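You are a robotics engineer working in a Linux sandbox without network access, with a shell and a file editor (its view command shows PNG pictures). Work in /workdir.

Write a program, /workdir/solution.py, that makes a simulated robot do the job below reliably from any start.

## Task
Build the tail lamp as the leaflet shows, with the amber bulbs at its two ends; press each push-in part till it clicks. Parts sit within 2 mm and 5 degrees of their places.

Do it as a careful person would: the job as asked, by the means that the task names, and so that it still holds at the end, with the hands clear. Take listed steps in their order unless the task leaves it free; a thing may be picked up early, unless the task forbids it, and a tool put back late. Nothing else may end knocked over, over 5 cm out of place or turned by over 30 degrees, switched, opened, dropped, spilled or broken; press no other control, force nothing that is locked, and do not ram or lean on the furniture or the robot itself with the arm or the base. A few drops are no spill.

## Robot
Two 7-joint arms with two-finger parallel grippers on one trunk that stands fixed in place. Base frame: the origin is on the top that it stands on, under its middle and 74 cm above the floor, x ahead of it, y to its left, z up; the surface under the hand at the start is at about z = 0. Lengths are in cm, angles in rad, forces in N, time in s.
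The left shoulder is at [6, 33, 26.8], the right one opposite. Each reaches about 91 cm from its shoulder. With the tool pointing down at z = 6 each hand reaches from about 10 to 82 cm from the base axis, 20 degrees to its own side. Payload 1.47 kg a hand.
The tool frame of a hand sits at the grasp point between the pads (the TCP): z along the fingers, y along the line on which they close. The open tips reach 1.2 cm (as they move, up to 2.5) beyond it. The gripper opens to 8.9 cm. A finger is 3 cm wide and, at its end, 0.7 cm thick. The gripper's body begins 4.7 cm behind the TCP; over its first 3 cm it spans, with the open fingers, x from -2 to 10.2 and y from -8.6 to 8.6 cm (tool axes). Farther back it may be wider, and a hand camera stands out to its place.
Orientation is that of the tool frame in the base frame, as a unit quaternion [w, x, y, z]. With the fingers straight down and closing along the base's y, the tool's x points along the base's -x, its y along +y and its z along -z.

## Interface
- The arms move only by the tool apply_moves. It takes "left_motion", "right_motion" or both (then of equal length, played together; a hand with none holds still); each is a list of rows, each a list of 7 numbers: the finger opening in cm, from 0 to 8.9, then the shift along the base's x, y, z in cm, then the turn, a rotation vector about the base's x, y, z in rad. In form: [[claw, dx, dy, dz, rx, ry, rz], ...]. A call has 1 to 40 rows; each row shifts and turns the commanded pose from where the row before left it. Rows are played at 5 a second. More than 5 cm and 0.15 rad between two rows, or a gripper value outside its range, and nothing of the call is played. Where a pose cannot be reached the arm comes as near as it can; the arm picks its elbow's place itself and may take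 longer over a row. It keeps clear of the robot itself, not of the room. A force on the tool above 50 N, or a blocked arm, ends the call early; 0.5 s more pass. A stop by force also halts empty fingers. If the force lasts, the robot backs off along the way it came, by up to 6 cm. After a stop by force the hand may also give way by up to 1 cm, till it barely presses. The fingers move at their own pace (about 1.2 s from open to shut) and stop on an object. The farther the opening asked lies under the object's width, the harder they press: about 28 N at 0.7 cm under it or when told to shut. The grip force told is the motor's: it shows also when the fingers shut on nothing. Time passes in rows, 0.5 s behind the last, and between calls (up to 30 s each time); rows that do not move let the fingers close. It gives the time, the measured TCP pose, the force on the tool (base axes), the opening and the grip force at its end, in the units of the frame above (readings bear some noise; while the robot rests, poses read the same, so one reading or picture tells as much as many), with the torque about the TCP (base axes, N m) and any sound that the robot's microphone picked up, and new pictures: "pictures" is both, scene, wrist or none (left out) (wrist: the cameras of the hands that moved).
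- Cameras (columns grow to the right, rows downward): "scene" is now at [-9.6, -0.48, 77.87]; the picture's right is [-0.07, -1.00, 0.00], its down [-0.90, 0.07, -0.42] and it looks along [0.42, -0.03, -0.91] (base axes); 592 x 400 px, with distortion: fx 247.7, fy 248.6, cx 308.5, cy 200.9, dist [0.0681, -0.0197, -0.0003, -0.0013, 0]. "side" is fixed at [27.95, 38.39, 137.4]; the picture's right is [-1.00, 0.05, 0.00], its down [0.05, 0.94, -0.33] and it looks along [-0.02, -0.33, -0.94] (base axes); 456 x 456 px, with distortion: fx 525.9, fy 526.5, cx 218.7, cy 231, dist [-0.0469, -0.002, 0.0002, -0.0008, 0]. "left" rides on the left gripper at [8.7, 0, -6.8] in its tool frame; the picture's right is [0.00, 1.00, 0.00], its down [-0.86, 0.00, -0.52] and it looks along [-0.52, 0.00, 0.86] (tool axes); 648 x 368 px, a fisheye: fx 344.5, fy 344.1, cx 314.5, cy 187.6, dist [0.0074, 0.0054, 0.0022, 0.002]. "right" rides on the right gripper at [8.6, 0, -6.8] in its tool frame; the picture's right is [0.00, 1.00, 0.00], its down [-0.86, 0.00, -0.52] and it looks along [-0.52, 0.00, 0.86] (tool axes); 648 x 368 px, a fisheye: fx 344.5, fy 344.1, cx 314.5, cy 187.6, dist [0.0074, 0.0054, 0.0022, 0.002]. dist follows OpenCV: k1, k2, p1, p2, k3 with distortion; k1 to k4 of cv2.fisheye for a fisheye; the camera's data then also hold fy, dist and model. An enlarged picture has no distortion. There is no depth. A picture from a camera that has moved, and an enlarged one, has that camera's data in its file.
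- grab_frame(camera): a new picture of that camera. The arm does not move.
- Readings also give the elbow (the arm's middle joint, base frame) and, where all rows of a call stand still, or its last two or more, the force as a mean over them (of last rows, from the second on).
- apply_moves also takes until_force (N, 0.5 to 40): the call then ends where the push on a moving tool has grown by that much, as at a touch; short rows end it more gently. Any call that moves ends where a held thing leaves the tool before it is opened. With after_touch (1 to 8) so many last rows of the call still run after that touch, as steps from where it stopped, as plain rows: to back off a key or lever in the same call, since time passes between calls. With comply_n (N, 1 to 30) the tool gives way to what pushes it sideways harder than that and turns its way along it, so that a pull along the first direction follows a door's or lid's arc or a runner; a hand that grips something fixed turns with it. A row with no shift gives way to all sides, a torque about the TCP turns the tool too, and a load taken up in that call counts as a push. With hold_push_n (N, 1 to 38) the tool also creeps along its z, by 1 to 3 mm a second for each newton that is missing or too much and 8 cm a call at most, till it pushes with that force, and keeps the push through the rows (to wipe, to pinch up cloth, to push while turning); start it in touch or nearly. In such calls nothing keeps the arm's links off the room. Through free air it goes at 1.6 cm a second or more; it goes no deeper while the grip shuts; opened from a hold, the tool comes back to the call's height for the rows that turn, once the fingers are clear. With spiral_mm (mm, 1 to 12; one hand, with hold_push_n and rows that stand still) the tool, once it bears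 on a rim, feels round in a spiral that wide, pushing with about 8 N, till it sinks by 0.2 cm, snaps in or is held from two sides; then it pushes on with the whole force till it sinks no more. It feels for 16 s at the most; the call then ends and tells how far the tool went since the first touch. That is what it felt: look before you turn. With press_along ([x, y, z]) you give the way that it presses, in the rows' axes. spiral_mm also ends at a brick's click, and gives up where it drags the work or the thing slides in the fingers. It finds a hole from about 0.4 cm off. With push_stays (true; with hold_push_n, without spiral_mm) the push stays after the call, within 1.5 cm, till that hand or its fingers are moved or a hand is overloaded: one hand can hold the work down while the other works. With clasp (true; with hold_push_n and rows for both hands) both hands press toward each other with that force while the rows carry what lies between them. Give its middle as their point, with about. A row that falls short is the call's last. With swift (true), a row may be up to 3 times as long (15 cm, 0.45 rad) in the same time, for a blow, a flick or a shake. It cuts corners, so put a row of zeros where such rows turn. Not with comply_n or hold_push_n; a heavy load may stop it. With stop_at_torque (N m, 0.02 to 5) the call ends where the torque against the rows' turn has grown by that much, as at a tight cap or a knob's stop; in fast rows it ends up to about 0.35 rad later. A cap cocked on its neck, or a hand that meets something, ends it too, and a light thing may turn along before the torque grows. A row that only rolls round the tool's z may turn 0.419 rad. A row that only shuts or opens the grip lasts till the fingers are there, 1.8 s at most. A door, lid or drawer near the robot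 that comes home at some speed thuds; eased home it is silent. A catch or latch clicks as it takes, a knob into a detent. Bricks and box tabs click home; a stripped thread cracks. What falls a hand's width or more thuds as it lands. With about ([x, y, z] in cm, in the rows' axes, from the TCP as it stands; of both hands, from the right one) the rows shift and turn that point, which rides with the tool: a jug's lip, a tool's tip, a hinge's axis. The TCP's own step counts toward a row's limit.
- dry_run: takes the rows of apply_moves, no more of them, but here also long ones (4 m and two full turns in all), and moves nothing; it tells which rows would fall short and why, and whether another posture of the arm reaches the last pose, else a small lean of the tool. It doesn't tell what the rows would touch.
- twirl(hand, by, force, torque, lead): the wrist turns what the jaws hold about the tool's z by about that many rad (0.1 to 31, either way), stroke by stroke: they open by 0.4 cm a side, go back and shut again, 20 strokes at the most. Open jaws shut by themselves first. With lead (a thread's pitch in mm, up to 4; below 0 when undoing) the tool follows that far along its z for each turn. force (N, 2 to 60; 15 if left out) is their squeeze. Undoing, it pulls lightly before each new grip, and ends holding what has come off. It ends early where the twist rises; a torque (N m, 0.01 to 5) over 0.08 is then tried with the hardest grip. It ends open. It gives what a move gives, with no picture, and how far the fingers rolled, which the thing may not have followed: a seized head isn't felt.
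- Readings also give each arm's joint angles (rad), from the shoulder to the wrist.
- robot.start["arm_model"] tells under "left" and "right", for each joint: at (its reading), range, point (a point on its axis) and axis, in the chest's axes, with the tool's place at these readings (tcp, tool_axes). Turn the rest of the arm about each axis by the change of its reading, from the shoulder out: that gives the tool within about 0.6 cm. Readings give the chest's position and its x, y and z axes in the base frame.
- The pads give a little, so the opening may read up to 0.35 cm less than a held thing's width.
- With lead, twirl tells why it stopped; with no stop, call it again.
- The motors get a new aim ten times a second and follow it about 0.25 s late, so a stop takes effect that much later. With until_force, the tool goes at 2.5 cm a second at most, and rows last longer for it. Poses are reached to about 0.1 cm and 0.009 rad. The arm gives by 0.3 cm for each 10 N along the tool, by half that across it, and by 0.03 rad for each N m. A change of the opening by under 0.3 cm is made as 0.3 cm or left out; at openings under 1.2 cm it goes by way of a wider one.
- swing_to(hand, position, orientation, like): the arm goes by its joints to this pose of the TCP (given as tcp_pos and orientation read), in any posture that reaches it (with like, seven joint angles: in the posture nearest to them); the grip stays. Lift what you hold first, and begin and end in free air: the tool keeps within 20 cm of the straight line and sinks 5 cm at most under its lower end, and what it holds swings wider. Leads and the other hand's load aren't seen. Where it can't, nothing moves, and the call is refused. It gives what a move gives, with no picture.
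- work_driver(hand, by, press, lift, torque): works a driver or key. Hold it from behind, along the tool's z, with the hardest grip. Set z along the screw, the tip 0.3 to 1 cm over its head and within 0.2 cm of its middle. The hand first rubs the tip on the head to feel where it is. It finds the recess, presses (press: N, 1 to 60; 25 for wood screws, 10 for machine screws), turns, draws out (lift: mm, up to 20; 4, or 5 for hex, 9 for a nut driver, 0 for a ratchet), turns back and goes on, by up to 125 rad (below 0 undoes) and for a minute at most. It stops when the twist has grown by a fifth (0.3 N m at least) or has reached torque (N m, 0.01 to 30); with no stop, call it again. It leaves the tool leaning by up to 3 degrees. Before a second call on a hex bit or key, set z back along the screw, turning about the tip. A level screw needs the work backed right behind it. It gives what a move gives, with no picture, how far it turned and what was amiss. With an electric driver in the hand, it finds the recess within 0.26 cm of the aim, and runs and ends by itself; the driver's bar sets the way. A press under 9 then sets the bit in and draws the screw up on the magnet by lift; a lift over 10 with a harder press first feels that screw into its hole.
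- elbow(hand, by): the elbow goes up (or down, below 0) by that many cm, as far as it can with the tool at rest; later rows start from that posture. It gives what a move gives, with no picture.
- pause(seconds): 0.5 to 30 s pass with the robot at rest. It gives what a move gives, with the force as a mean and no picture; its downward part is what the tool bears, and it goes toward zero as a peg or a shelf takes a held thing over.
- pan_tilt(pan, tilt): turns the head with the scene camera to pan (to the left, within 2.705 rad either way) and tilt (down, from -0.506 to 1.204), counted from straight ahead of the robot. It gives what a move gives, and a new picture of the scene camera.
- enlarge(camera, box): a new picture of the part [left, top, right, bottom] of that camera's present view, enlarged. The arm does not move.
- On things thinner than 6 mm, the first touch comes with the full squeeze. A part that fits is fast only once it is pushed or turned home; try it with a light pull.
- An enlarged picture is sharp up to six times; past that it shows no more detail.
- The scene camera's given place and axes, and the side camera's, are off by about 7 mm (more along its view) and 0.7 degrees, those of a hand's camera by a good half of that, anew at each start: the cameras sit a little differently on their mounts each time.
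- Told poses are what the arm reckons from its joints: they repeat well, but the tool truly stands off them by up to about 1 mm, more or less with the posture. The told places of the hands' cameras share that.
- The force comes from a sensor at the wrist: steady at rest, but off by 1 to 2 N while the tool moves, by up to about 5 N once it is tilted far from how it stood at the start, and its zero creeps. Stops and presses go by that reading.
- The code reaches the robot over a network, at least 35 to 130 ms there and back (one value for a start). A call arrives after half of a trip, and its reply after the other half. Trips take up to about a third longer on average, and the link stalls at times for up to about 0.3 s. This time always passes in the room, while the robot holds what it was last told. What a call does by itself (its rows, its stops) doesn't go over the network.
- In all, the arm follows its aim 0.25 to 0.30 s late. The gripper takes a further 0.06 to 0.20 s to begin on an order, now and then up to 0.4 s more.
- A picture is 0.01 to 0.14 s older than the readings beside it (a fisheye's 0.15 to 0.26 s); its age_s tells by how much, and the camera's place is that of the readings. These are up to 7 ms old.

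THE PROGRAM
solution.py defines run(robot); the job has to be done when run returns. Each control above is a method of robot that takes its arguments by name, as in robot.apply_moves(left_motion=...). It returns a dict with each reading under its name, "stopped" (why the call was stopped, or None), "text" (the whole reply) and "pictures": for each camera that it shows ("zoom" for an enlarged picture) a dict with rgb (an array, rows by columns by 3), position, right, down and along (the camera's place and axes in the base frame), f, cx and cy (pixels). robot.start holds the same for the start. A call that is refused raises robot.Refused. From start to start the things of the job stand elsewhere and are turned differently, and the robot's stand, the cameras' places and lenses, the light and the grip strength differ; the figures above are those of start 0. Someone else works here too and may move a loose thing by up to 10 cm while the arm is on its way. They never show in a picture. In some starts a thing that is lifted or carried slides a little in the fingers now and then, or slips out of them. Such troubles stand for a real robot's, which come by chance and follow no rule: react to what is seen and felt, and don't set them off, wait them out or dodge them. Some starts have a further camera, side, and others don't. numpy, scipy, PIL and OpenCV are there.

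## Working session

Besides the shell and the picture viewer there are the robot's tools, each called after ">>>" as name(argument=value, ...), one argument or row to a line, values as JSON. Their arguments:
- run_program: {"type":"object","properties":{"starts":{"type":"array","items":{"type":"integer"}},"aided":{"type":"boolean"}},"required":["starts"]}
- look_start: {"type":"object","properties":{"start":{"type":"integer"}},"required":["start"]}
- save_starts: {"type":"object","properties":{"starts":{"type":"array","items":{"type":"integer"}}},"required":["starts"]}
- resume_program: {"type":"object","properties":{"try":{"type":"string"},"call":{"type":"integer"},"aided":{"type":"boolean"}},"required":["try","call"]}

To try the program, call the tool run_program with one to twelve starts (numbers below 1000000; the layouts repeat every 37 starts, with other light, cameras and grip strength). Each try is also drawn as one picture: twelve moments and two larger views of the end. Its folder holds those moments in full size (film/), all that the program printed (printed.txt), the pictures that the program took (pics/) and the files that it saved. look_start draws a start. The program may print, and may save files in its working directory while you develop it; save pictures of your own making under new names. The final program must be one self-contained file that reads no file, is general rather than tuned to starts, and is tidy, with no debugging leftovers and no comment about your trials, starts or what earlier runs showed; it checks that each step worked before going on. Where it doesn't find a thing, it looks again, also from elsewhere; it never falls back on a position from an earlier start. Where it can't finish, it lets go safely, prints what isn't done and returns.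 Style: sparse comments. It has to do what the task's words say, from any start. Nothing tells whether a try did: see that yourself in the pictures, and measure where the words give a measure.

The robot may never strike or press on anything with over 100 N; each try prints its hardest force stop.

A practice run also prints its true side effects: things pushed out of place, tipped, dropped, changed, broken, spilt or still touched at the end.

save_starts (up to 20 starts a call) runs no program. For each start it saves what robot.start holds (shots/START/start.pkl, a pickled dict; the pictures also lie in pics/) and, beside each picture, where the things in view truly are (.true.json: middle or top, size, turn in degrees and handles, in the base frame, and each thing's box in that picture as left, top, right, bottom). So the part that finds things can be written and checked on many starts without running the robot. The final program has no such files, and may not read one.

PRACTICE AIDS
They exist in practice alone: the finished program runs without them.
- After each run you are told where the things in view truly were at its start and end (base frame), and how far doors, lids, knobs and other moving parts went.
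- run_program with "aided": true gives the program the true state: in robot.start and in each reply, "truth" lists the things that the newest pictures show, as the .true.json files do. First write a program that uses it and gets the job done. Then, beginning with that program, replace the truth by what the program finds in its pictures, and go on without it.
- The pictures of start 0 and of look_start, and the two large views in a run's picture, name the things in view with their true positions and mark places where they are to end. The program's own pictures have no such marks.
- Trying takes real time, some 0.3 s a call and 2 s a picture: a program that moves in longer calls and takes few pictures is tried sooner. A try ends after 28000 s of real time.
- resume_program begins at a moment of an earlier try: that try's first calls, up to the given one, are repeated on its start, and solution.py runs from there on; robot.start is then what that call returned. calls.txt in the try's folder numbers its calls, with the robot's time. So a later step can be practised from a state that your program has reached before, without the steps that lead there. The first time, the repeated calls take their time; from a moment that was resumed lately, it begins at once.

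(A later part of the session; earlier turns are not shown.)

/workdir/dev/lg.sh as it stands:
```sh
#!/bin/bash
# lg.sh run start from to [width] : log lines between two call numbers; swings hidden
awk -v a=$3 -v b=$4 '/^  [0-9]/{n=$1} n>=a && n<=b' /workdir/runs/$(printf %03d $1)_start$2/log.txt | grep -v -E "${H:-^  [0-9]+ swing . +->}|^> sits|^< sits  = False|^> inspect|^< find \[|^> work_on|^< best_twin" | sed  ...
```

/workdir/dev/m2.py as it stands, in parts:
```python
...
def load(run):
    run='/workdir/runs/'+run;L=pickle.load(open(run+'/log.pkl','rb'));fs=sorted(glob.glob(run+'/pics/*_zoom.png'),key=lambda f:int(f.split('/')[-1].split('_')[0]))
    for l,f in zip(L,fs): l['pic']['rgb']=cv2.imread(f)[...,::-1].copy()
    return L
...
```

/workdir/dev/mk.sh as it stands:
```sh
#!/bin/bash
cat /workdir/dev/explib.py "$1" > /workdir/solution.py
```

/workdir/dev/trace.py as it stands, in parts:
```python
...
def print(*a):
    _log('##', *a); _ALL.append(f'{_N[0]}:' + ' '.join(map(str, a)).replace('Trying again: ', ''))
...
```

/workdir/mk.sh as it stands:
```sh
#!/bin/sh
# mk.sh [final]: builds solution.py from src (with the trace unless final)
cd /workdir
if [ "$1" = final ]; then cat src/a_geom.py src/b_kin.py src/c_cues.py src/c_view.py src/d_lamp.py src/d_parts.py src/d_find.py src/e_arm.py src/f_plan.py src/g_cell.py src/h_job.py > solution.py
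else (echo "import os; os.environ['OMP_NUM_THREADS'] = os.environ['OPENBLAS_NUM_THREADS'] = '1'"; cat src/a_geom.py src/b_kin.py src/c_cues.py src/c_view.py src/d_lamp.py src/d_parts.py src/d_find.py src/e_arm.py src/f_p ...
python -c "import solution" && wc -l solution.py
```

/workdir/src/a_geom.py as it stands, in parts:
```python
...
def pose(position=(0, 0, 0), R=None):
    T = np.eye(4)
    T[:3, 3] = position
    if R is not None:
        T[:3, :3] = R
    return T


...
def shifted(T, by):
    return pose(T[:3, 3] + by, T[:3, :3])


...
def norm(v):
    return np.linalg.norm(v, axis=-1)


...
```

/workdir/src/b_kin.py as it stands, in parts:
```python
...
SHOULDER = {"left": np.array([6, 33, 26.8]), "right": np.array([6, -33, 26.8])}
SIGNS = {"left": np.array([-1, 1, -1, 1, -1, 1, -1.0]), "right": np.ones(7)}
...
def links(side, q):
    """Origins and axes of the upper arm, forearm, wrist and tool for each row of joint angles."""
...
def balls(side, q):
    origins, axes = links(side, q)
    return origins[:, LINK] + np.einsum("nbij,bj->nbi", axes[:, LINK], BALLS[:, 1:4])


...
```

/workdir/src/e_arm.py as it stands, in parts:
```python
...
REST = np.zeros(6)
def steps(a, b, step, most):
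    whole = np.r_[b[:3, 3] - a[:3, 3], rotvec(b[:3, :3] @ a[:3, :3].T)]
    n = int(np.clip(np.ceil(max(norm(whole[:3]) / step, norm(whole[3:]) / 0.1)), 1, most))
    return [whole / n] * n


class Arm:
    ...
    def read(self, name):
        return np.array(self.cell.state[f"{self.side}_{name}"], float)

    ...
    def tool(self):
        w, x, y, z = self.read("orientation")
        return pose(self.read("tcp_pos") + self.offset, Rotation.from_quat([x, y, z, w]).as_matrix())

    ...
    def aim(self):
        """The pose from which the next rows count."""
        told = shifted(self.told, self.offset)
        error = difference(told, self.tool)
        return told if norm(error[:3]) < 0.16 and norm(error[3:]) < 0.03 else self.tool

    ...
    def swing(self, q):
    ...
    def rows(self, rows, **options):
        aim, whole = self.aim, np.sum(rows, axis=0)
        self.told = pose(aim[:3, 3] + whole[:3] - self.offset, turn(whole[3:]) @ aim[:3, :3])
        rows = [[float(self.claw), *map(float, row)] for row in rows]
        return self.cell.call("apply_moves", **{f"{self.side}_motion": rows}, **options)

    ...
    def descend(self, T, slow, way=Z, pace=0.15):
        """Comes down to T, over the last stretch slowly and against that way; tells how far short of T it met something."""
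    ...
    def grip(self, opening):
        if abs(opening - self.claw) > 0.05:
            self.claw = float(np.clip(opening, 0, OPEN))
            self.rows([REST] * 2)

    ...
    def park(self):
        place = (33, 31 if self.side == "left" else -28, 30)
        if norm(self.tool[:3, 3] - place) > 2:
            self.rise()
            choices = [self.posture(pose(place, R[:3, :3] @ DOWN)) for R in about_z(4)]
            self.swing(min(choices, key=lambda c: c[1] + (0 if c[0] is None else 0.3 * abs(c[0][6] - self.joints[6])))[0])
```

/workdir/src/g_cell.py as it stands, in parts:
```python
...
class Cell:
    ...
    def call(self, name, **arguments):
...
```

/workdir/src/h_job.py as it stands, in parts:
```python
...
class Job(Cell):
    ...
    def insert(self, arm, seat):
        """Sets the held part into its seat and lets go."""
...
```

```bash
cd /workdir && cat > dev/sw.py <<'E'
import sys, glob, pickle, re, numpy as np
sys.path.insert(0,'/workdir'); import solution as S
np.set_printoptions(precision=2, suppress=True, linewidth=200)
ok=[];bad=[]
for f in sorted(glob.glob('runs/*/swings.pkl')):
    txt=open(f.replace('swings.pkl','log.txt')).read()
    ref=set(int(x) for x in re.findall(r'(\d+) swing_to REFUSED',txt)); ns=[int(x) for x in re.findall(r'  (\d+) swing [lr] ',txt)]
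    sw=pickle.load(open(f,'rb')); assert len(ns)==len(sw)
    for n,(side,q0,goal,q1,oth) in zip(ns,sw):
        goal=np.array(goal); sg=S.SIGNS[side]
        (bad if n in ref else ok).append((f[5:-11]+':%d'%n,side,q0*sg,goal*sg,q1*sg))
def feats(q):
    p=S.balls('right',q); B=S.BALLS; far=S.LINK>=2; sh=S.SHOULDER['right']
    col=np.hypot(np.hypot(p[...,0]-sh[0],p[...,1]-sh[1]),np.maximum(p[...,2]-sh[2],0))-B[:,5]
    s=S.norm(p-sh)-B[:,5]
    return np.c_[col[:,S.LINK==3].min(1), col[:,S.LINK==2].min(1), s[:,S.LINK==3].min(1), s[:,S.LINK==2].min(1)]
if __name__=='__main__':
    print(len(ok),len(bad))
    G=np.array([o[4] for o in ok]); F=feats(G); print('ok feats low',np.sort(F,0)[[0,1,2,5,10,20,40]].T)
    seen=[]
    for f,side,q0,goal,q1 in bad:
        if any(np.abs(goal-s).max()<0.05 for s in seen): continue
        seen.append(goal)
        o,a=S.links('right',goal)
        near=np.abs(G-goal).max(1)
        path=q0+(goal-q0)*np.linspace(0,1,20)[:,None]
        print(f[9:],side[0],goal,'step%.1f'%np.abs(goal-q0).max(),o[0,3].round(0),'t%.0f'%np.degrees(np.arccos(-a[0,3,2,2]*.9999)),'near%.2f'%near.min(), feats(goal[None])[0].round(1), feats(path).min(0).round(1))
E
python3 dev/sw.py
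```

```text
2145 70
ok feats low [[ 5.95  5.98  6.05  7.04  8.45  9.12  9.77]
 [12.33 12.36 12.4  13.02 13.23 13.38 13.59]
 [ 9.18  9.22  9.29  9.36  9.59 10.47 11.26]
 [12.82 12.83 12.88 13.17 13.29 13.44 13.65]]
0:685 l [-1.32  1.03  2.13  2.89 -0.65  1.78  0.37] step0.6 [ 15. -29.  12.] t38 near0.16 [ 7.9 15.2 12.2 15.3] [ 7.9 15.2 12.2 15.3]
0:705 l [ 1.57 -1.24 -1.06  2.9  -0.67  1.81  0.62] step1.0 [ 15. -29.  12.] t32 near0.23 [ 9.9 15.  12.5 15. ] [ 9.9 15.  12.5 15. ]
0:723 l [-0.96 -1.39  1.11  2.89  0.73  1.92 -0.72] step1.8 [ 15. -30.  12.] t31 near0.21 [ 9.4 14.5 12.1 14.5] [ 9.4 14.3 10.9 14.3]
0:730 l [-0.81 -1.33  0.99  2.9   0.65  1.87 -0.66] step0.1 [ 16. -29.  13.] t29 near0.15 [ 9.9 14.3 11.6 14.3] [ 9.9 14.3 11.2 14.3]
0:744 l [-0.88  0.87  1.62  2.64 -0.57  1.85 -2.6 ] step1.4 [ 16. -28.  11.] t58 near0.23 [10.  20.7 10.5 21.4] [ 9.9 20.7 10.2 21.4]
1:91 l [-0.36  0.11 -1.02  2.2   0.12  0.89  1.17] step2.5 [ 15. -78.  15.] t1 near0.02 [38.1 34.6 38.6 34.6] [38.  34.5 38.6 34.5]
1:215 l [ 1.   -0.19 -1.41  2.36 -0.13  0.63 -0.67] step0.7 [ 49. -51.  16.] t13 near0.03 [40.  30.5 40.1 30.5] [36.1 27.7 36.3 27.7]
1:408 l [ 1.68  0.61 -1.85  2.96 -0.65  0.78  2.36] step1.6 [ 20. -56.  11.] t61 near0.64 [17.5 13.3 21.5 13.3] [17.5 13.3 21.5 13.3]
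1:411 l [ 1.44  0.52 -1.75  2.84 -0.78  0.87  1.95] step0.4 [ 21. -59.  12.] t64 near0.23 [21.5 16.9 23.7 16.9] [21.5 16.9 23.7 16.9]
1:886 l [-0.59 -0.8  -1.5   2.94  0.45  0.74 -2.5 ] step1.0 [ 18. -58.  12.] t66 near0.22 [18.1 13.8 20.9 13.8] [18.1 13.8 20.3 13.8]
1:933 l [-0.7  -0.84 -1.36  2.94  0.55  0.8  -2.36] step0.1 [ 18. -59.  16.] t70 near0.14 [19.3 13.9 21.6 13.9] [19.3 13.9 21.1 13.9]
1:975 r [ 1.53  1.66 -2.21  2.95  0.77  2.01  1.17] step0.8 [ 17. -37.  13.] t17 near0.02 [ 7.1 12.7  9.8 12.7] [ 7.1 12.7  9.7 12.7]
12:323 l [-0.26  0.57 -0.79  1.69  0.93  1.95 -0.04] step2.8 [ 45. -55.  20.] t56 near0.01 [40.6 46.  41.1 46. ] [21.5 29.  22.  29. ]
12:646 r [-0.12 -0.35  0.96  2.58  0.4   0.82  0.52] step1.1 [30. -7. 12.] t1 near0.02 [29.5 24.5 31.  24.5] [29.5 24.5 31.  24.5]
12:647 r [-0.29 -0.05  1.32  2.32 -0.    0.94  1.07] step0.5 [27.  2. 14.] t7 near0.05 [33.8 31.6 34.7 31.6] [33.8 31.6 34.7 31.6]
16:264 l [ 0.64  0.56 -1.63  2.43  1.1   1.51 -2.7 ] step0.8 [ 36. -51.  12.] t40 near0.06 [26.9 28.4 29.2 28.4] [26.9 28.4 29.2 28.4]
16:603 r [-0.19 -1.18  0.91  2.73  0.63  1.67  2.75] step1.3 [ 18. -18.  17.] t17 near0.16 [10.6 20.  10.6 20. ] [10.6 20.  10.6 20. ]
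16:625 r [ 0.46  0.59  1.26  2.04 -0.91  1.48 -0.42] step0.8 [16.  9. 12.] t30 near0.18 [36.6 38.5 38.  38.5] [31.3 32.9 31.7 32.9]
16:803 l [ 0.03 -0.86 -1.01  2.75 -0.8   1.1   1.76] step3.9 [ 22. -57.  13.] t1 near0.05 [21.3 19.4 23.2 19.4] [12.1 13.8 14.1 13.8]
16:991 l [-0.97 -0.73 -1.11  2.92  1.33  1.74  2.4 ] step1.9 [ 19. -56.  41.] t125 near0.01 [15.6 14.5 15.6 14.5] [12.6 13.4 12.9 13.4]
4:239 l [ 1.1   0.65 -1.22  1.71  0.5   2.32 -0.  ] step1.6 [ 35. -21.  26.] t62 near0.05 [30.1 42.  30.1 42. ] [ 9.  16.  10.1 16. ]
4:262 l [-1.22 -0.28  0.69  2.18 -1.06  0.57 -1.33] step1.4 [ 51. -65.  38.] t61 near0.05 [45.  34.9 45.  34.9] [24.6 17.5 26.1 17.8]
7:476 r [-0.85 -0.71  1.16  2.73  0.46  1.6   2.7 ] step1.1 [ 18. -28.  12.] t43 near0.23 [ 8.9 20.1  9.4 20.1] [ 8.9 20.1  9.4 20.1]
7:481 r [-0.87 -0.7   1.11  2.72  0.46  1.59  2.56] step0.1 [ 19. -28.  12.] t41 near0.14 [ 9.1 20.3  9.4 20.3] [ 9.1 20.3  9.4 20.3]
7:591 r [-1.84 -1.02  0.96  2.93  0.95  1.92 -0.32] step1.1 [ 23. -34.  12.] t45 near0.20 [ 9.  14.1 13.9 14.1] [ 9.  14.1 13.9 14.1]
7:624 r [-1.86 -1.04  0.98  2.93  0.96  1.95  2.8 ] step2.2 [ 23. -34.  12.] t45 near0.69 [ 9.1 14.2 10.9 14.2] [ 9.  14.2  9.4 14.2]
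7:627 r [-1.7  -0.97  0.94  2.83  0.96  1.95  2.27] step0.5 [ 26. -32.  15.] t45 near0.53 [ 8.9 17.1  9.4 17.1] [ 8.9 17.1  9.4 17.1]
7:628 r [-1.62 -0.93  0.92  2.78  0.96  1.94  2.  ] step0.3 [ 27. -30.  16.] t46 near0.27 [ 9.5 18.5 10.2 18.5] [ 9.5 18.5 10.2 18.5]
7:629 r [-1.58 -0.91  0.9   2.76  0.96  1.94  1.87] step0.1 [ 28. -30.  17.] t46 near0.13 [10.3 19.2 11.  19.2] [10.3 19.2 11.  19.2]
7:643 r [ 0.86  0.16 -1.18  2.34  1.55  2.97 -1.72] step0.7 [ 30. -25.  50.] t134 near0.34 [29.5 30.8 29.5 30.8] [27.8 30.8 27.8 30.8]
7:644 r [ 0.64 -0.15 -0.82  2.32  1.49  2.82 -1.95] step0.4 [ 25. -24.  55.] t126 near0.03 [28.7 31.4 28.7 31.4] [27.8 31.4 27.8 31.4]
7:650 r [ 0.72  0.08 -1.01  2.34  1.53  2.93 -1.78] step0.2 [ 29. -25.  51.] t134 near0.17 [29.4 31.  29.4 31. ] [29.1 31.  29.1 31. ]
7:705 l [-0.92 -0.43  1.2   2.1  -0.87  1.26 -0.94] step0.6 [ 52. -34.  39.] t70 near0.04 [38.5 37.  38.5 37. ] [38.1 36.3 38.1 36.3]
```

```bash
cd /workdir && dev/lg.sh 18 0 92 178 200 | head -60; cat dev/lv.py
```

```text
< inspect = [left [V26 V27 V28]] <reflector cup [38.69 29.24 1.79] t0 y-0 s0.52>
< direct <reflector cup [38.69 29.24 1.79] t0 y-0 s0.52> {[27.76 -5.62 2.8 ] t0 y155} = [1.82 {[0.3 -0.05 3.07] t170 y170} 4.82 {[27.76 -5.62 2.6 ] t0 y-135}] pitch -10 tip [-0.1 0.02 0.8 ] pick tilt 
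> pick left <reflector cup [38.69 29.24 1.79] t0 y-0 s0.52> {[0.3 -0.05 3.07] t170 y170} 4.82
 101 l [0 0 0] -> [40.04 31.43 13.53] t0 F[-0.1 0.1 -0.1] w5.47 g0 
 103 l [0 0.01 -6.1 ]  -> [39.11 29.15 4.36] t10 F[1.1 -0.1 1.6] w5.47 g0 STOP touch 
## Trying again: the fingers met something beside the reflector cup.
 104 l [0 0 5.7] -> [39.06 29.17 10.02] t10 F[0.5 0.2 -0.4] w5.47 g0 
 105 l [0 0 0] -> [38.95 29.2 9.99] t10 F[0.5 0.3 -0.3] w8.88 g0 
< inspect = [left [V29 V30 V31]] <reflector cup [42.84 26.14 1.81] t0 y-0 s0.50>
< direct <reflector cup [42.84 26.14 1.81] t0 y-0 s0.50> {[27.76 -5.62 2.8 ] t0 y155} = [1.22 {[0.15 -0.26 3.07] t170 y120} 4.82 {[27.76 -5.62 2.6 ] t0 y-85}] pitch -10 tip [-0.05 0.08 0.8 ] pick tilt
> pick left <reflector cup [42.84 26.14 1.81] t0 y-0 s0.50> {[0.15 -0.26 3.07] t170 y120} 4.82
 115 l [0 0 0] -> [42.96 23.61 13.56] t0 F[0.5 -0.4 -0.7] w5.47 g0 
 117 l [0 0 -6.06]  -> [43.07 25.91 3.94] t10 F[0.1 0.3 -0.2] w5.47 g0 
 118 l [0 0 0] -> [43.08 25.9 3.96] t10 F[0.3 0.4 0 ] w4.80 g27 
 119 l [0 0 6.37] -> [43 25.91 10.32] t10 F[0.3 0.3 -0.4] w4.80 g28 
< find_held V32 = <reflector cup [-0.06 0.03 2.15] t170 y119 s0.74> moved [-0.01 0.03 -0.02] [0 0 0]
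> insert left {[-2.77 0 2.8 ] t0 y0}
> line_up left {[-2.77 0 2.8 ] t0 y0} 0
< find_held V33 = <reflector cup [-0.06 0.03 2.15] t170 y119 s0.69> moved [0 0 0] [0 0 0]
< refit_housing [V33] = [{[25.26 -4.46 0.05] t0 y155} 0.68] moved [0.01 -0.02 0.04] -0.000
< line_up = [{[27.48 -5.8 5.87] t170 y34} True]
 126 l [0.02 -0.01 -4.79]  -> [27.51 -5.81 5.9 ] t10 F[0.2 0.1 0.4] w4.80 g27 STOP touch 
 127 l [0 0 0] hold_push_n=5 -> [27.51 -5.82 5.9 ] t10 F[-0.8 0.2 4.2] w4.80 g27 
 128 l [0 0 0] -> [27.51 -5.81 5.9 ] t10 F[0.1 0.2 0.1] w5.40 g0 
 129 l [0 0 4.38] -> [27.43 -5.72 10 ] t10 F[0.8 0.7 -0.5] w5.40 g0 
< work_on = False
 130 l [0 0 0] -> [27.43 -5.73 10.01] t10 F[0.5 0.5 -0.1] w8.88 g0 
< inspect = [left [V34 V35 V36]] <reflector cup [27.79 -5.59 3.73] t1 y-0 s1.00>
< refit_housing [V34 V35 V36] = [{[25.24 -4.43 0.01] t0 y155} 0.77] moved [-0.02 0.04 0.02] 0.002
< sits = True
## Trying again: the reflector cup is not where it was.
< inspect = [left [V40 V41 V42]] <reflector cup [38.73 29.22 1.81] t0 y0 s0.52>
< direct <reflector cup [38.73 29.22 1.81] t0 y0 s0.52> {[22.75 -3.28 2.8 ] t0 y155} = [1.08 {[0 0 3.25] t180 y-100} 4.82 {[22.75 -3.28 2.6 ] t0 y75}] pitch -0 tip [0 0 0.95] pick tilt 0
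> pick left <reflector cup [38.73 29.22 1.81] t0 y0 s0.52> {[0 0 3.25] t180 y-100} 4.82
 160 l [0 0 0] -> [39.92 27 13.45] t0 F[0.1 0.5 -0.5] w5.47 g0 
 162 l [0.01 0 -5.66]  -> [38.74 29.22 4.76] t0 F[0.3 -0.1 0 ] w5.47 g0 STOP touch 
## Trying again: the fingers met something beside the reflector cup.
 163 l [0 0 5.06] -> [38.68 29.23 9.78] t0 F[-0.1 0.7 -0.2] w5.47 g0 
 164 l [0 0 0] -> [38.68 29.23 9.77] t0 F[-0.1 0.6 -0.3] w8.88 g0 
< inspect = [left [V43 V44 V45]] <reflector cup [38.7 29.25 1.83] t0 y0 s0.52>
< direct <reflector cup [38.7 29.25 1.83] t0 y0 s0.52> {[22.75 -3.28 2.8 ] t0 y155} = [1.07 {[0 0 3.25] t180 y85} 4.82 {[22.75 -3.28 2.6 ] t0 y85}] pitch -0 tip [0 0 0.95] pick tilt 0
> pick left <reflector cup [38.7 29.25 1.83] t0 y0 s0.52> {[0 0 3.25] t180 y85} 4.82
 174 l [0 0 0] -> [36.55 30.49 13.49] t0 F[0.5 0.3 0.1] w5.47 g0 
 176 l [0 0 -5.64]  -> [38.71 29.22 4.79] t0 F[0.2 0.1 0.5] w5.47 g0 STOP touch 
## Trying again: the fingers met something beside the reflector cup.
 177 l [0 0 5.02] -> [38.72 29.2 9.81] t0 F[0.1 0.4 -0.3] w5.47 g0 
 178 l [0 0 0] -> [38.72 29.2 9.8 ] t0 F[-0.2 0.6 -0.5] w8.88 g0 
# views of a real run: R=Run(17,4); v=R.view(102); python dev/lv.py run start:V,V,.. [start:V..] [c=cols] [s=scale] [crop=cm]
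exec(open('/workdir/dev/off.py').read())
KINDS={k.name:k for k in LEAFLET_ORDER}
class Run:
    def __init__(s,run,start):
        d=f'/workdir/runs/{run:03d}_start{start}';s.L=pickle.load(open(d+'/log.pkl','rb'));s.start=start
        s.fs=sorted(glob.glob(d+'/pics/*_zoom.png'),key=lambda f:int(f.split('/')[-1].split('_')[0]))
    def view(s,n):
        l=s.L[n];rgb=cv2.imread(s.fs[n])[...,::-1].copy()
        v=View({**l['pic'],'rgb':rgb},l['mount'],l['white']).without([(finger_shape(l['width']),l['tool'])],.1);v.rgb=rgb;v.l=l;v.n=n
        return v
def overlay(v,fits=None,crop=0,gamma=.8):
    im=(255*(v.rgb/255.)**gamma).astype(np.uint8);c=None
    for name,T in v.l['fits'] if fits is None else fits:
        if name=='housing': im=dots(v,move(T,HOUSING.edges(move(inv(T),v.eye),9/v.scale(T[:3,3]))[0]),(0,255,255),im,6)
        else:
            k=KINDS[name];im=show(v,k.shape,T,(255,0,255),im,8);c=move(T,k.shape.middle) if c is None else c
            for sh,_ in k.marks: im=show(v,sh,T,(0,255,0),im,12)
    if crop and c is not None:
        z=im.shape[0]/(2*crop*v.scale(c));u=v.project(c)
        im=cv2.warpAffine(im,np.array([[z,0,im.shape[1]/2-z*u[0]],[0,z,im.shape[0]/2-z*u[1]]]),im.shape[1::-1],flags=cv2.INTER_CUBIC)
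    return im
if __name__=='__main__' and sys.argv[0].endswith('lv.py'):
    o=dict(a.split('=') for a in sys.argv[2:] if '=' in a);ims=[];tags=[]
    for a in sys.argv[2:]:
        if ':' in a:
            R=Run(int(sys.argv[1]),int(a.split(':')[0]))
            for n in map(int,a.split(':')[1].split(',')):
                ims.append(overlay(R.view(n),[] if 'raw' in o else None,float(o.get('crop',0)),float(o.get('g',.8))));tags.append(f'{R.start}:{n}')
    mont(ims,int(o.get('c',3)),'/workdir/pics/m.png',float(o.get('s',.7)),tags)
```

```bash
cd /workdir && python3 dev/lv.py 18 0:26,27,28 1:$(grep -m1 -B3 "^> pick left <amber bulb \[25" runs/018_start1/log.txt | grep inspect | grep -o "V[0-9]* V[0-9]* V[0-9]*" | tr -d V | tr ' ' ,) s=.65 && dev/lg.sh 18 1 230 258 220 && dev/lg.sh 18 7 722 738 220; dev/lg.sh 18 7 776 808 220
```

```text
 776 l [0 0 0] -> [39.58 -3.19 11.82] t1 F[-0.7 -1.3 0.3] w8.88 g0 
< inspect = [left [V152 V153 V154]] <steel collar [19.77 19.02 0.67] t76 y1 s0.61>
< direct <steel collar [19.77 19.02 0.67] t76 y1 s0.61> {[12.34 5.87 1.6 ] t0 y161} = [4.49 {[-0.01 1.85 3.56] t150 y90} 1.60 {[12.34 5.87 2.02] t0 y41}] pitch 30 tip [0 0.59 1.38] pick tilt 46
> pick left <steel collar [19.77 19.02 0.67] t76 y1 s0.61> {[-0.01 1.85 3.56] t150 y90} 1.60
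 786 l [0 0 0] -> [19.65 14.62 13.12] t17 F[-0.7 -1.2 0.3] w2.28 g0 
 789 l [0 0 -8.48]  -> [19.81 17.1 4.84] t45 F[-0.5 -0.6 -0.2] w2.28 g0 STOP touch 
## Trying again: the fingers met something beside the steel collar.
 790 l [0 0 6.71] -> [19.78 17.04 11.6 ] t46 F[-0.9 -1 -0.1] w2.28 g0 
 791 l [0 0 0] -> [19.8 17.14 11.6 ] t46 F[-1.1 -1.1 0 ] w8.88 g0 
< inspect = [left [V155 V156 V157]] <steel collar [19.77 19.04 0.65] t76 y1 s0.61>
< direct <steel collar [19.77 19.04 0.65] t76 y1 s0.61> {[12.34 5.87 1.6 ] t0 y161} = [6.00 {[-0.01 1.85 3.56] t150 y90} 1.60 {[12.34 5.87 2.02] t0 y41}] pitch 30 tip [0 0.59 1.38] pick tilt 46
> pick left <steel collar [19.77 19.04 0.65] t76 y1 s0.61> {[-0.01 1.85 3.56] t150 y90} 1.60
 804 l [0 0 0] -> [22.36 19.18 12.86] t17 F[-0.9 -1.3 0.1] w2.31 g0 
 807 l [0 0 -8.5]  -> [19.75 17.08 4.95] t46 F[-0.8 -1.1 0.7] w2.31 g0 STOP touch 
## Trying again: the fingers met something beside the steel collar.
 808 l [0 0 6.59] -> [19.79 17.12 11.49] t46 F[-1 -1.2 -0.1] w2.31 g0 Traceback (most recent call last):
  File "/workdir/dev/lv.py", line 28, in <module>
    for n in map(int,a.split(':')[1].split(',')):
             ~~~^^^^^^^^^^^^^^^^^^^^^^^^^^^^^^^^
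ValueError: invalid literal for int() with base 10: ''
```

View /workdir/pics/m.png

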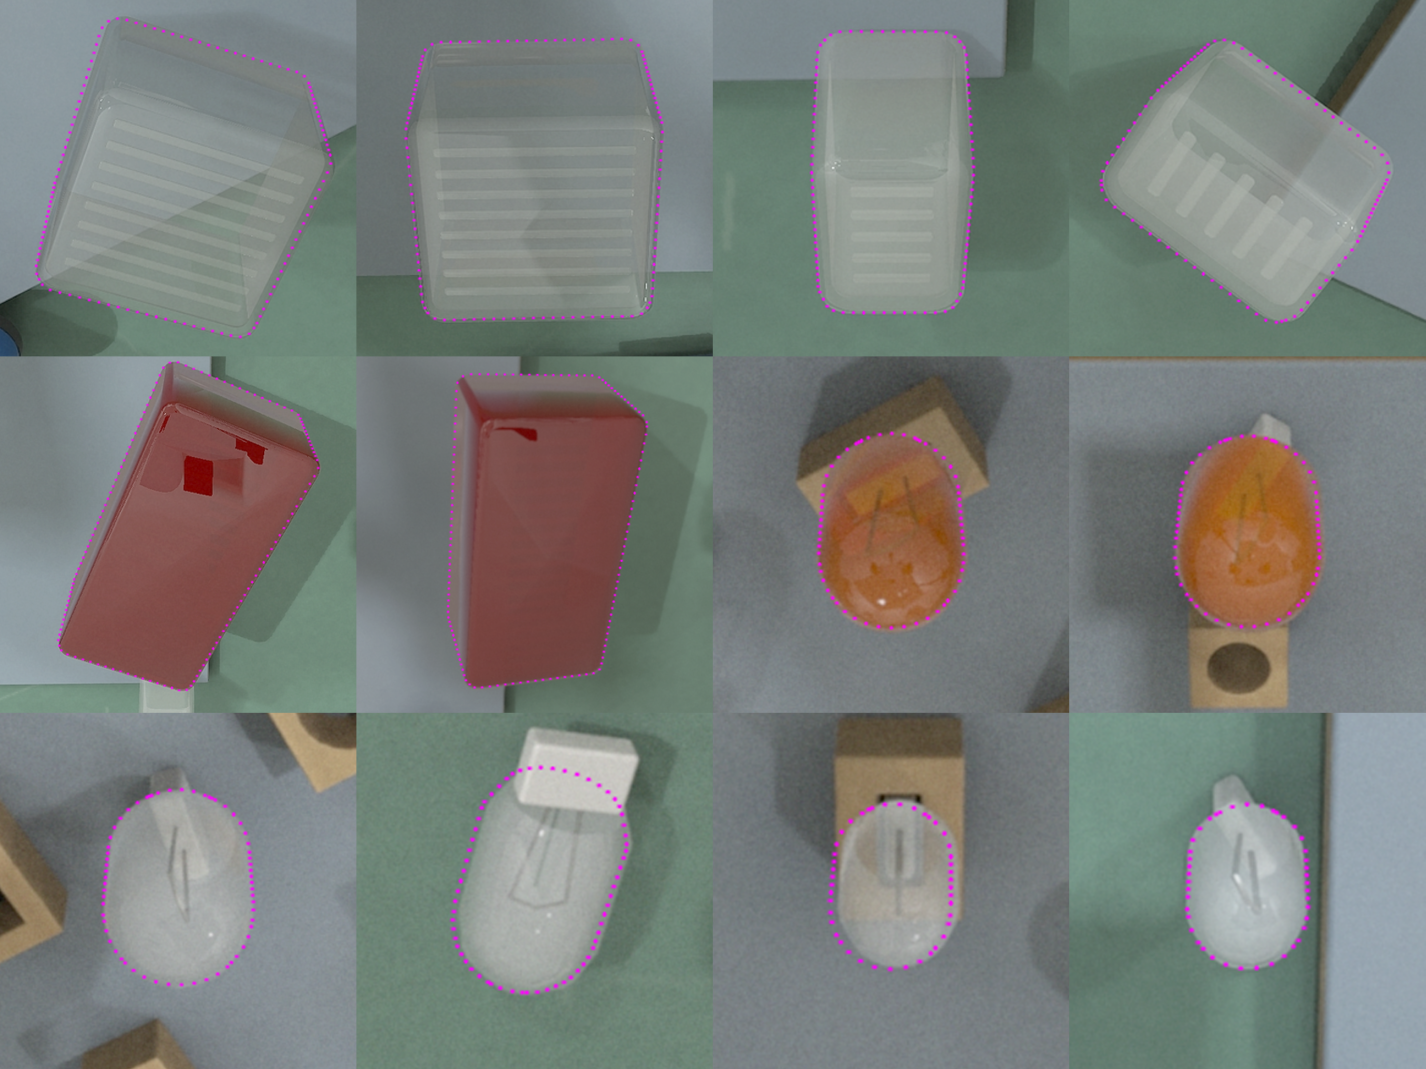

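```bash
cd /workdir && dev/lg.sh 18 1 230 258 230; dev/lg.sh 18 7 722 738 220; python3 dev/lv.py 18 0:26,27,28 7:152,153,154 s=.6
```

```text
< inspect = [left [V55 V56 V57]] <amber bulb [25.02 12.88 0.99] t88 y-6 s0.56>
< direct <amber bulb [25.02 12.88 0.99] t88 y-6 s0.56> {[33.29 -0.7 2.9 ] t0 y32} = [3.75 {[1.26 0.95 4.47] t150 y37} 1.96 {[33.29 -0.7 3.12] t0 y-148}] pitch 30 tip [0.26 0.2 2.3 ] pick tilt 58
> pick left <amber bulb [25.02 12.88 0.99] t88 y-6 s0.56> {[1.26 0.95 4.47] t150 y37} 1.96
 238 l [0 0 0] -> [24.86 10.74 12.29] t0 F[0.4 0.2 -0.6] w2.68 g0 
 241 l [0 0 -8.02]  -> [24.62 10.38 3.42] t57 F[0.3 0.3 0.5] w2.68 g0 STOP touch 
## Trying again: the fingers met something beside the amber bulb.
 242 l [0 0 7.28] -> [24.62 10.45 10.71] t57 F[0.5 -0.2 -0.4] w2.68 g0 
 243 l [0 0 0] -> [24.61 10.44 10.7 ] t58 F[0.4 -0.2 -0.3] w8.87 g0 
< inspect = [left [V58 V59 V60]] <amber bulb [25.02 12.87 0.97] t90 y-11 s0.56>
< direct <amber bulb [25.02 12.87 0.97] t90 y-11 s0.56> {[33.29 -0.7 2.9 ] t0 y32} = [5.65 {[1.53 0.96 4.46] t150 y32} 1.96 {[33.29 -0.7 3.12] t0 y32}] pitch 30 tip [0.46 0.29 2.28] pick tilt 60
> pick left <amber bulb [25.02 12.87 0.97] t90 y-11 s0.56> {[1.53 0.96 4.46] t150 y32} 1.96
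 254 l [0 0 0] -> [23.9 10.94 12.17] t0 F[0.2 0.2 -0.3] w2.60 g0 
 257 l [0 0 -7.87]  -> [24.58 10.34 3.91] t60 F[0.1 0.3 0.8] w2.60 g0 STOP touch 
## Trying again: the fingers met something beside the amber bulb.
 258 l [0 0 6.73] -> [24.56 10.38 10.64] t60 F[0.3 -0.1 -0.2] w2.60 g0 
 722 l [0 0 5.36] -> [12.36 5.86 11.05] t0 F[-0.6 -1 0.2] w0.00 g23 
< press = True
 723 l [0 0 0] -> [12.36 5.86 11.04] t0 F[-0.7 -1 0.3] w8.88 g0 
< inspect = [left [V144 V145 V146]] <steel collar [19.77 19.02 0.63] t76 y1 s0.61>
< direct <steel collar [19.77 19.02 0.63] t76 y1 s0.61> {[39.71 -3.43 1.6 ] t0 y161} = [3.68 {[-0.01 1.8 3.47] t150 y90} 1.60 {[39.71 -3.43 2.02] t0 y-124}] pitch 30 tip [0 0.54 1.3 ] pick tilt 46
> pick left <steel collar [19.77 19.02 0.63] t76 y1 s0.61> {[-0.01 1.8 3.47] t150 y90} 1.60
 733 l [0 0 0] -> [19.56 14.6 13.09] t17 F[-0.5 -1 0.1] w2.28 g0 
 736 l [0 0 -8.58]  -> [19.8 17.22 4.6 ] t45 F[-0.8 -0.6 0.6] w2.28 g0 STOP touch 
## Trying again: the fingers met something beside the steel collar.
 737 l [0 0 6.94] -> [19.79 17.22 11.57] t45 F[-0.8 -1.1 -0.3] w2.28 g0 
 738 l [0 0 0] -> [19.79 17.22 11.56] t45 F[-0.9 -1.1 -0.1] w8.88 g0 
```

View /workdir/pics/m.png

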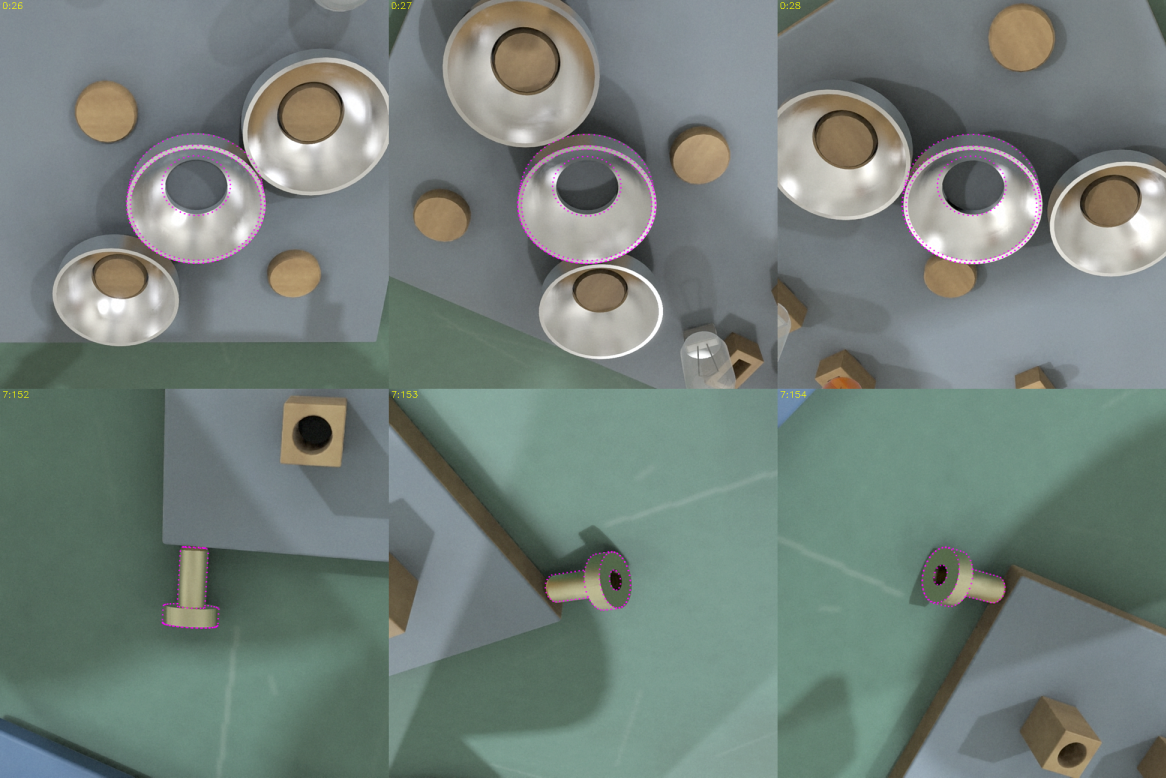

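```bash
cd /workdir && cat > dev/at.py <<'E'
# at.py run start call x y z : hand geometry at a stop (orientation from the last swing before the call)
import sys, pickle, re, numpy as np
sys.path.insert(0,'/workdir'); import solution as S
np.set_printoptions(precision=1, suppress=True, linewidth=200)
d='runs/%03d_start%s/'%(int(sys.argv[1]),sys.argv[2]); txt=open(d+'log.txt').read()
ns=[int(x) for x in re.findall(r'  (\d+) swing [lr] ',txt)]; sw=pickle.load(open(d+'swings.pkl','rb'))
k=max(i for i,n in enumerate(ns) if n<int(sys.argv[3])); side,q0,g,q,o=sw[k]
org,ax=S.links(side,q); T=S.pose(np.array(sys.argv[4:7],float),ax[0,3]); print(side,q,'x',T[:3,0],'y',T[:3,1],'z',T[:3,2])
print((S.balls(side,q)[0]-org[0,3]+T[:3,3])[6:].T)
E
python3 dev/at.py 18 1 241 24.62 10.38 3.42; python3 dev/at.py 18 1 257 24.58 10.34 3.91;python3 dev/at.py 18 7 736 19.8 17.2 4.6; python3 dev/at.py 18 7 807 19.75 17.08 4.95; grep -A1 -E "^  (241|257|273|289|306|322) " runs/018_start1/log.txt | grep apply | cut -c1-150;  grep -E "^  (736|789|807|824|841|859|875) " runs/018_start7/log.txt | cut -c1-150; ls runs/018_start1/ runs/018_start1/film; sed -n 239,243p runs/018_start1/calls.txt | cut -c1-300
```

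```text
left [ 1.6  0.4 -0.4  2.2 -0.3  1.6  2.8] x [0.1 0.5 0.8] y [ 1.  -0.2  0. ] z [ 0.1  0.8 -0.5]
[[ 19.2  21.4  22.3  22.9  25.7  21.3  30.   18.1  24.4  23.4]
 [ -6.  -10.2  -4.4  -0.5   3.    3.6   5.7   7.6   8.8   2.7]
 [ 22.6  16.7  12.9  10.4   8.    8.    5.8   5.8  15.5  15.5]]
left [ 1.6  0.4 -0.4  2.1 -0.3  1.6  2.8] x [0.1 0.5 0.9] y [ 1.  -0.2 -0. ] z [ 0.2  0.9 -0.5]
[[ 18.7  20.9  21.9  22.6  25.5  21.1  29.8  18.   24.2  23.2]
 [ -6.8 -10.8  -4.8  -0.8   2.7   3.5   5.4   7.5   8.2   2.2]
 [ 22.3  16.2  12.7  10.4   8.1   8.1   6.1   6.2  15.9  15.6]]
left [-0.4  0.9  1.7  2.5 -0.8  1.9 -2.7] x [-0.   0.7  0.7] y [ 1.  0. -0.] z [-0.   0.7 -0.7]
[[23.  20.1 20.  20.  22.1 17.7 25.9 13.9 19.8 19.9]
 [ 4.6 -0.3  4.6  8.  11.2 11.1 14.1 13.9 18.2 12.2]
 [26.9 22.  17.  13.7 10.6 10.6  7.8  7.8 16.7 18. ]]
left [-0.4  0.9  1.7  2.4 -0.8  1.9 -2.7] x [-0.   0.7  0.7] y [ 1.  0. -0.] z [-0.   0.7 -0.7]
[[22.9 20.  19.9 19.9 22.  17.6 25.8 13.8 19.8 19.8]
 [ 4.3 -0.6  4.4  7.8 11.  11.  13.9 13.8 18.  11.9]
 [27.2 22.2 17.3 14.  10.9 10.9  8.1  8.1 17.1 18.3]]
  241 apply l [-0.   -0.   -8.02] until_force=3.5 -> [24.62 10.38  3.42] t57 F[0.3 0.3 0.5] w2.68 g0  STOP  touch 
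  257 apply l [-0.   -0.   -7.87] until_force=3.5 -> [24.58 10.34  3.91] t60 F[0.1 0.3 0.8] w2.60 g0  STOP  touch 
  273 apply l [-0.   -0.   -7.89] until_force=3.5 -> [24.6  10.32  3.88] t60 F[0.2 0.3 0.6] w2.64 g0  STOP  touch 
  289 apply l [ 0.    0.   -7.86] until_force=3.5 -> [24.56 10.32  3.94] t60 F[ 0.3  0.1 -0.1] w2.64 g0  STOP  touch 
  306 apply l [-0.   -0.   -7.92] until_force=3.5 -> [24.58 10.28  3.98] t61 F[0.3 0.  0. ] w2.64 g0  STOP  touch 
  322 apply l [-0.   -0.   -7.86] until_force=3.5 -> [24.61 10.34  3.9 ] t60 F[0.2 0.3 0.6] w2.64 g0  STOP  touch 
  736 apply l [ 0.    0.   -8.58] until_force=3.5 -> [19.8  17.22  4.6 ] t45 F[-0.8 -0.6  0.6] w2.28 g0  STOP  touch 
  789 apply l [ 0.   -0.   -8.48] until_force=3.5 -> [19.81 17.1   4.84] t45 F[-0.5 -0.6 -0.2] w2.28 g0  STOP  touch 
  807 apply l [ 0.   0.  -8.5] until_force=3.5 -> [19.75 17.08  4.95] t46 F[-0.8 -1.1  0.7] w2.31 g0  STOP  touch 
  824 apply l [ 0.    0.   -8.51] until_force=3.5 -> [19.76 17.11  4.85] t46 F[-1.2 -0.3  0.8] w2.28 g0  STOP  touch 
  841 apply l [ 0.    0.   -8.52] until_force=3.5 -> [19.8 17.1  4.8] t45 F[-1.2 -0.3  1.2] w2.28 g0  STOP  touch 
  859 apply l [-0.   -0.   -8.51] until_force=3.5 -> [19.79 17.13  4.74] t45 F[-1.4 -1.1  1. ] w2.24 g0  STOP  touch 
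  875 apply l [ 0.    0.   -8.51] until_force=3.5 -> [19.74 17.14  4.84] t46 F[-1.  -0.8  1.2] w2.28 g0  STOP  touch 
runs/018_start1/:
calls.txt
film
film.png
log.pkl
log.txt
pics
printed.txt
solution.py
swings.pkl

runs/018_start1/film:
00_0s.png
01_50s.png
02_116s.png
03_183s.png
04_294s.png
05_458s.png
06_703s.png
07_870s.png
08_1076s.png
09_1332s.png
10_1647s.png
11_1953s.png
239 430.7 s apply_moves
240 433.4 s apply_moves
241 435.4 s apply_moves
242 437.4 s swing_to
243 439.3 s swing_to
```

```bash
cd /workdir && python3 - <<'E'
import pickle,re,numpy as np
for s,c in ((1,257),(7,807)):
    d='runs/018_start%d/'%s; txt=open(d+'log.txt').read()
    ns=[int(x) for x in re.findall(r'  (\d+) swing [lr] ',txt)]; sw=pickle.load(open(d+'swings.pkl','rb'))
    k=max(i for i,n in enumerate(ns) if n<c); print(s,np.round(sw[k][3],4).tolist(), pickle.load(open(f'shots/{s}/start.pkl','rb'))['left_tcp_pos'])
E
ls shots
```

```text
1 [1.585, 0.389, -0.354, 2.145, -0.347, 1.581, 2.758] [46.28, 1.17, 30.19]
7 [-0.391, 0.932, 1.658, 2.449, -0.761, 1.883, -2.745] [37.78, 10.22, 30.01]
0
1
10
11
12
13
14
15
16
17
18
19
2
3
4
5
6
7
8
9
```

```bash
cd /workdir && cat > dev/e8.py <<'E'
def _run(robot):
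    job = Job(robot); arm = job.arms['left']; job.arms['right'].park()
    one = robot.start['left_tcp_pos'][0] > 42
    q = np.array([1.585, 0.389, -0.354, 2.145, -0.347, 1.581, 2.758] if one else [-0.391, 0.932, 1.658, 2.449, -0.761, 1.883, -2.745])
    arm.grip(2.6 if one else 2.3)
    arm.swing(q)
    goal = shifted(arm.aim, Z * ((2.75 if one else 3.0) - arm.aim[2, 3]))
    builtins.print('short', arm.descend(goal, 2.3), arm.tool[:3, 3], job.state['text'][:400])
    arm.rows(steps(arm.aim, shifted(goal, 4 * Z), 0.5, 10) + [REST])
    for k in range(13):
        s = arm.rows([np.r_[0, 0, -0.15, 0, 0, 0]] * 2, until_force=8)
        builtins.print(arm.tool[2, 3].round(2), arm.read('force'), arm.read('ft_torque'), bool(s['stopped']), end=' | ')
        if s['stopped'] or arm.read('force')[2] > 3: break
    job.call('enlarge', camera='scene', box=[150, 170, 350, 370])
    job.call('grab_frame', camera='left')
    if 'side' in robot.start['pictures']: job.call('enlarge', camera='side', box=[130, 80, 330, 280])
E
./mk.sh dev dev/e8.py
```

```text
1885 solution.py
```

>>> run_program(
  starts=[1,7],
  aided=true,
)

```text
start 1: the program ran to its end; ended at 29 s after 18 calls; force stops 0; side effects: lamp housing is still touched; picture: runs/019_start1/film.png
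truly, at the start (base frame, cm): tail lamp housing middle [25.4, -5.7, 1.9], turned 33.0 degrees; reflector cup middle [44.5, 38.0, 1.5], turned 81.0 degrees; reflector cup middle [46.2, 22.5, 1.8], turned -54.0 degrees; reflector cup middle [34.3, 38.0, 1.5], turned -27.0 degrees; reflector cup middle [32.6, 20.4, 1.8], turned -5.0 degrees; steel collar middle [47.9, 15.7, 0.6], turned -101.0 degrees; steel collar middle [32.8, 15.4, 2.0], turned -15.0 degrees; amber bulb middle [26.2, 22.7, 2.8], turned -72.0 degrees; clear bulb middle [28.8, 33.7, 3.0], turned -90.0 degrees; clear bulb middle [32.0, 29.8, 2.8], turned -171.0 degrees; amber bulb middle [25.1, 12.9, 1.0], turned 171.0 degrees; small plate bulb middle [39.8, 15.7, 2.1], turned 75.0 degrees; red lens middle [44.8, -32.5, 3.2], turned -93.0 degrees; indicator lens middle [36.1, -27.8, 3.2], turned -116.0 degrees; indicator lens middle [47.8, -48.0, 2.8], turned -34.0 degrees; small plate lens middle [39.4, -45.7, 2.5], turned -129.0 degrees
truly, at the end (base frame, cm): tail lamp housing middle [25.4, -5.7, 1.9], turned 33.0 degrees; reflector cup middle [44.5, 38.0, 1.5], turned 81.0 degrees; reflector cup middle [46.2, 22.5, 1.8], turned -54.0 degrees; reflector cup middle [34.3, 38.0, 1.5], turned -27.0 degrees; reflector cup middle [32.6, 20.4, 1.8], turned -5.0 degrees; steel collar middle [47.9, 15.7, 0.6], turned -101.0 degrees; steel collar middle [32.8, 15.4, 2.0], turned -15.0 degrees; amber bulb middle [26.2, 22.7, 2.8], turned -72.0 degrees; clear bulb middle [28.8, 33.7, 3.0], turned -90.0 degrees; clear bulb middle [32.0, 29.8, 2.8], turned -171.0 degrees; amber bulb middle [25.1, 12.9, 1.0], turned 171.0 degrees; small plate bulb middle [39.8, 15.7, 2.1], turned 75.0 degrees; red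 lens middle [44.8, -32.5, 3.2], turned -93.0 degrees; indicator lens middle [36.1, -27.8, 3.2], turned -116.0 degrees; indicator lens middle [47.8, -48.0, 2.8], turned -34.0 degrees; small plate lens middle [39.4, -45.7, 2.5], turned -129.0 degrees
short 1.2000000000000002 [24.54 10.25  3.95] clock: 16.1
left_tcp_pos: [24.54, 10.25, 3.95]
left_orientation: [-0.323, 0.666, 0.555, 0.381]
left_force: [0.0, 0.1, 0.9]
left_ft_torque: [-0.05, 0.0, 0.0]
left_gripper_width: 2.64
left_grip_force: 0.1
left_joint angles: [1.518, 0.548, -0.288, 2.138, -0.325, 1.428, 2.8]
left_elbow: [8.51, 13.48, 49.2]
right_tcp_pos: [33.02, -28.03, 30.07]
right_orientation: [0.002, -0.706, 0.708, -0.001]
right_fo
6.46 [ 0.  -0.1  0. ] [ 0.02 -0.03  0.01] False | 6.23 [-0.1 -0.3  0.2] [ 0.02 -0.02  0.  ] False | 5.85 [-0.2 -0.2  0. ] [ 0.04 -0.04 -0.03] False | 5.61 [-0.1 -0.1  0.1] [ 0.01 -0.02  0.01] False | 5.35 [ 0.  -0.1  0. ] [ 0.03 -0.01  0.01] False | 4.97 [ 0.1 -0.1  0.2] [ 0.01 -0.01  0.01] False | 4.72 [-0.1 -0.1  0. ] [ 0.02 -0.02 -0.01] False | 4.43 [ 0.1 -0.3  0. ] [ 0.03 -0.02  0.02] False | 4.11 [ 0.  -0.3  0.1] [ 0.02 -0.02 -0.01] False | 3.92 [-0.5  1.6  4.8] [-0.42  0.09 -0.05] False | 18 calls 2 pics 22s cpu 1s 91MB |

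start 7: the program ran to its end; ended at 32 s after 23 calls; force stops 0; side effects: none; picture: runs/019_start7/film.png
truly, at the start (base frame, cm): tail lamp housing middle [25.9, 1.3, 1.9], turned 161.0 degrees; reflector cup middle [47.7, 32.1, 1.5], turned 106.0 degrees; reflector cup middle [44.5, 24.0, 1.8], turned -127.0 degrees; reflector cup middle [33.6, 40.3, 1.8], turned 53.0 degrees; reflector cup middle [35.8, 31.2, 1.8], turned -90.0 degrees; steel collar middle [17.9, 27.8, 1.1], turned -33.0 degrees; steel collar middle [19.7, 19.0, 0.6], turned 11.0 degrees; amber bulb middle [28.8, 28.7, 3.0], turned -90.0 degrees; clear bulb middle [26.3, 41.1, 2.8], turned -105.0 degrees; clear bulb middle [28.8, 33.7, 3.0], turned -90.0 degrees; amber bulb middle [33.1, 23.0, 2.8], turned 66.0 degrees; small plate bulb middle [38.3, 21.6, 2.1], turned -36.0 degrees; red lens middle [41.4, -24.0, 3.2], turned -81.0 degrees; indicator lens middle [27.4, -21.2, 3.2], turned 48.0 degrees; indicator lens middle [33.2, -35.6, 3.2], turned -65.0 degrees; small plate lens middle [40.4, -41.9, 1.3], turned -17.0 degrees
truly, at the end (base frame, cm): tail lamp housing middle [25.9, 1.3, 1.9], turned 161.0 degrees; reflector cup middle [47.7, 32.1, 1.5], turned 106.0 degrees; reflector cup middle [44.5, 24.0, 1.8], turned -127.0 degrees; reflector cup middle [33.6, 40.3, 1.8], turned 53.0 degrees; reflector cup middle [35.8, 31.2, 1.8], turned -90.0 degrees; steel collar middle [17.9, 27.8, 1.1], turned -33.0 degrees; steel collar middle [19.7, 19.0, 0.6], turned 11.0 degrees; amber bulb middle [28.8, 28.7, 3.0], turned -90.0 degrees; clear bulb middle [26.3, 41.1, 2.8], turned -105.0 degrees; clear bulb middle [28.8, 33.7, 3.0], turned -90.0 degrees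; amber bulb middle [33.1, 23.0, 2.8], turned 66.0 degrees; small plate bulb middle [38.3, 21.6, 2.1], turned -36.0 degrees; red lens middle [41.4, -24.0, 3.2], turned -81.0 degrees; indicator lens middle [27.4, -21.2, 3.2], turned 48.0 degrees; indicator lens middle [33.2, -35.6, 3.2], turned -65.0 degrees; small plate lens middle [40.4, -41.9, 1.3], turned -17.0 degrees
short 0.0 [19.7  17.06  3.14] clock: 15.8
left_tcp_pos: [19.7, 17.06, 3.14]
left_orientation: [-0.278, 0.648, 0.654, 0.272]
left_force: [0.2, -0.1, 0.0]
left_ft_torque: [0.01, 0.02, 0.03]
left_gripper_width: 2.31
left_grip_force: 0.1
left_joint angles: [-0.239, 1.002, 1.367, 2.463, -0.946, 1.728, -2.69]
left_elbow: [31.8, 34.0, 41.7]
right_tcp_pos: [32.99, -27.97, 29.96]
right_orientation: [0.001, 0.706, 0.708, 0.001]
right_fo
6.82 [-0.1  0.   0. ] [ 0.01 -0.01  0.  ] False | 6.47 [ 0.   0.1 -0.2] [0.01 0.01 0.02] False | 6.21 [0.  0.1 0. ] [-0.01  0.    0.01] False | 5.84 [ 0.1  0.  -0.4] [0.04 0.02 0.02] False | 5.61 [0.2 0.1 0. ] [-0.01  0.02  0.03] False | 5.24 [-0.2  0.1 -0.1] [ 0.01 -0.02 -0.01] False | 4.99 [-0.1  0.1  0. ] [-0.01 -0.01  0.  ] False | 4.65 [ 0.1 -0.1 -0.1] [0.02 0.01 0.02] False | 4.4 [ 0.2 -0.1  0. ] [0.01 0.02 0.03] False | 4.04 [ 0.   0.  -0.5] [0.06 0.01 0.01] False | 3.76 [ 0.   0.2 -0.3] [0.01 0.   0.01] False | 3.47 [-0.2  0.2  0. ] [-0.02 -0.02 -0.01] False | 3.15 [0.1 0.2 0. ] [-0.02  0.01  0.02] False | 23 calls 2 pics 23s cpu 1s 92MB |
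```

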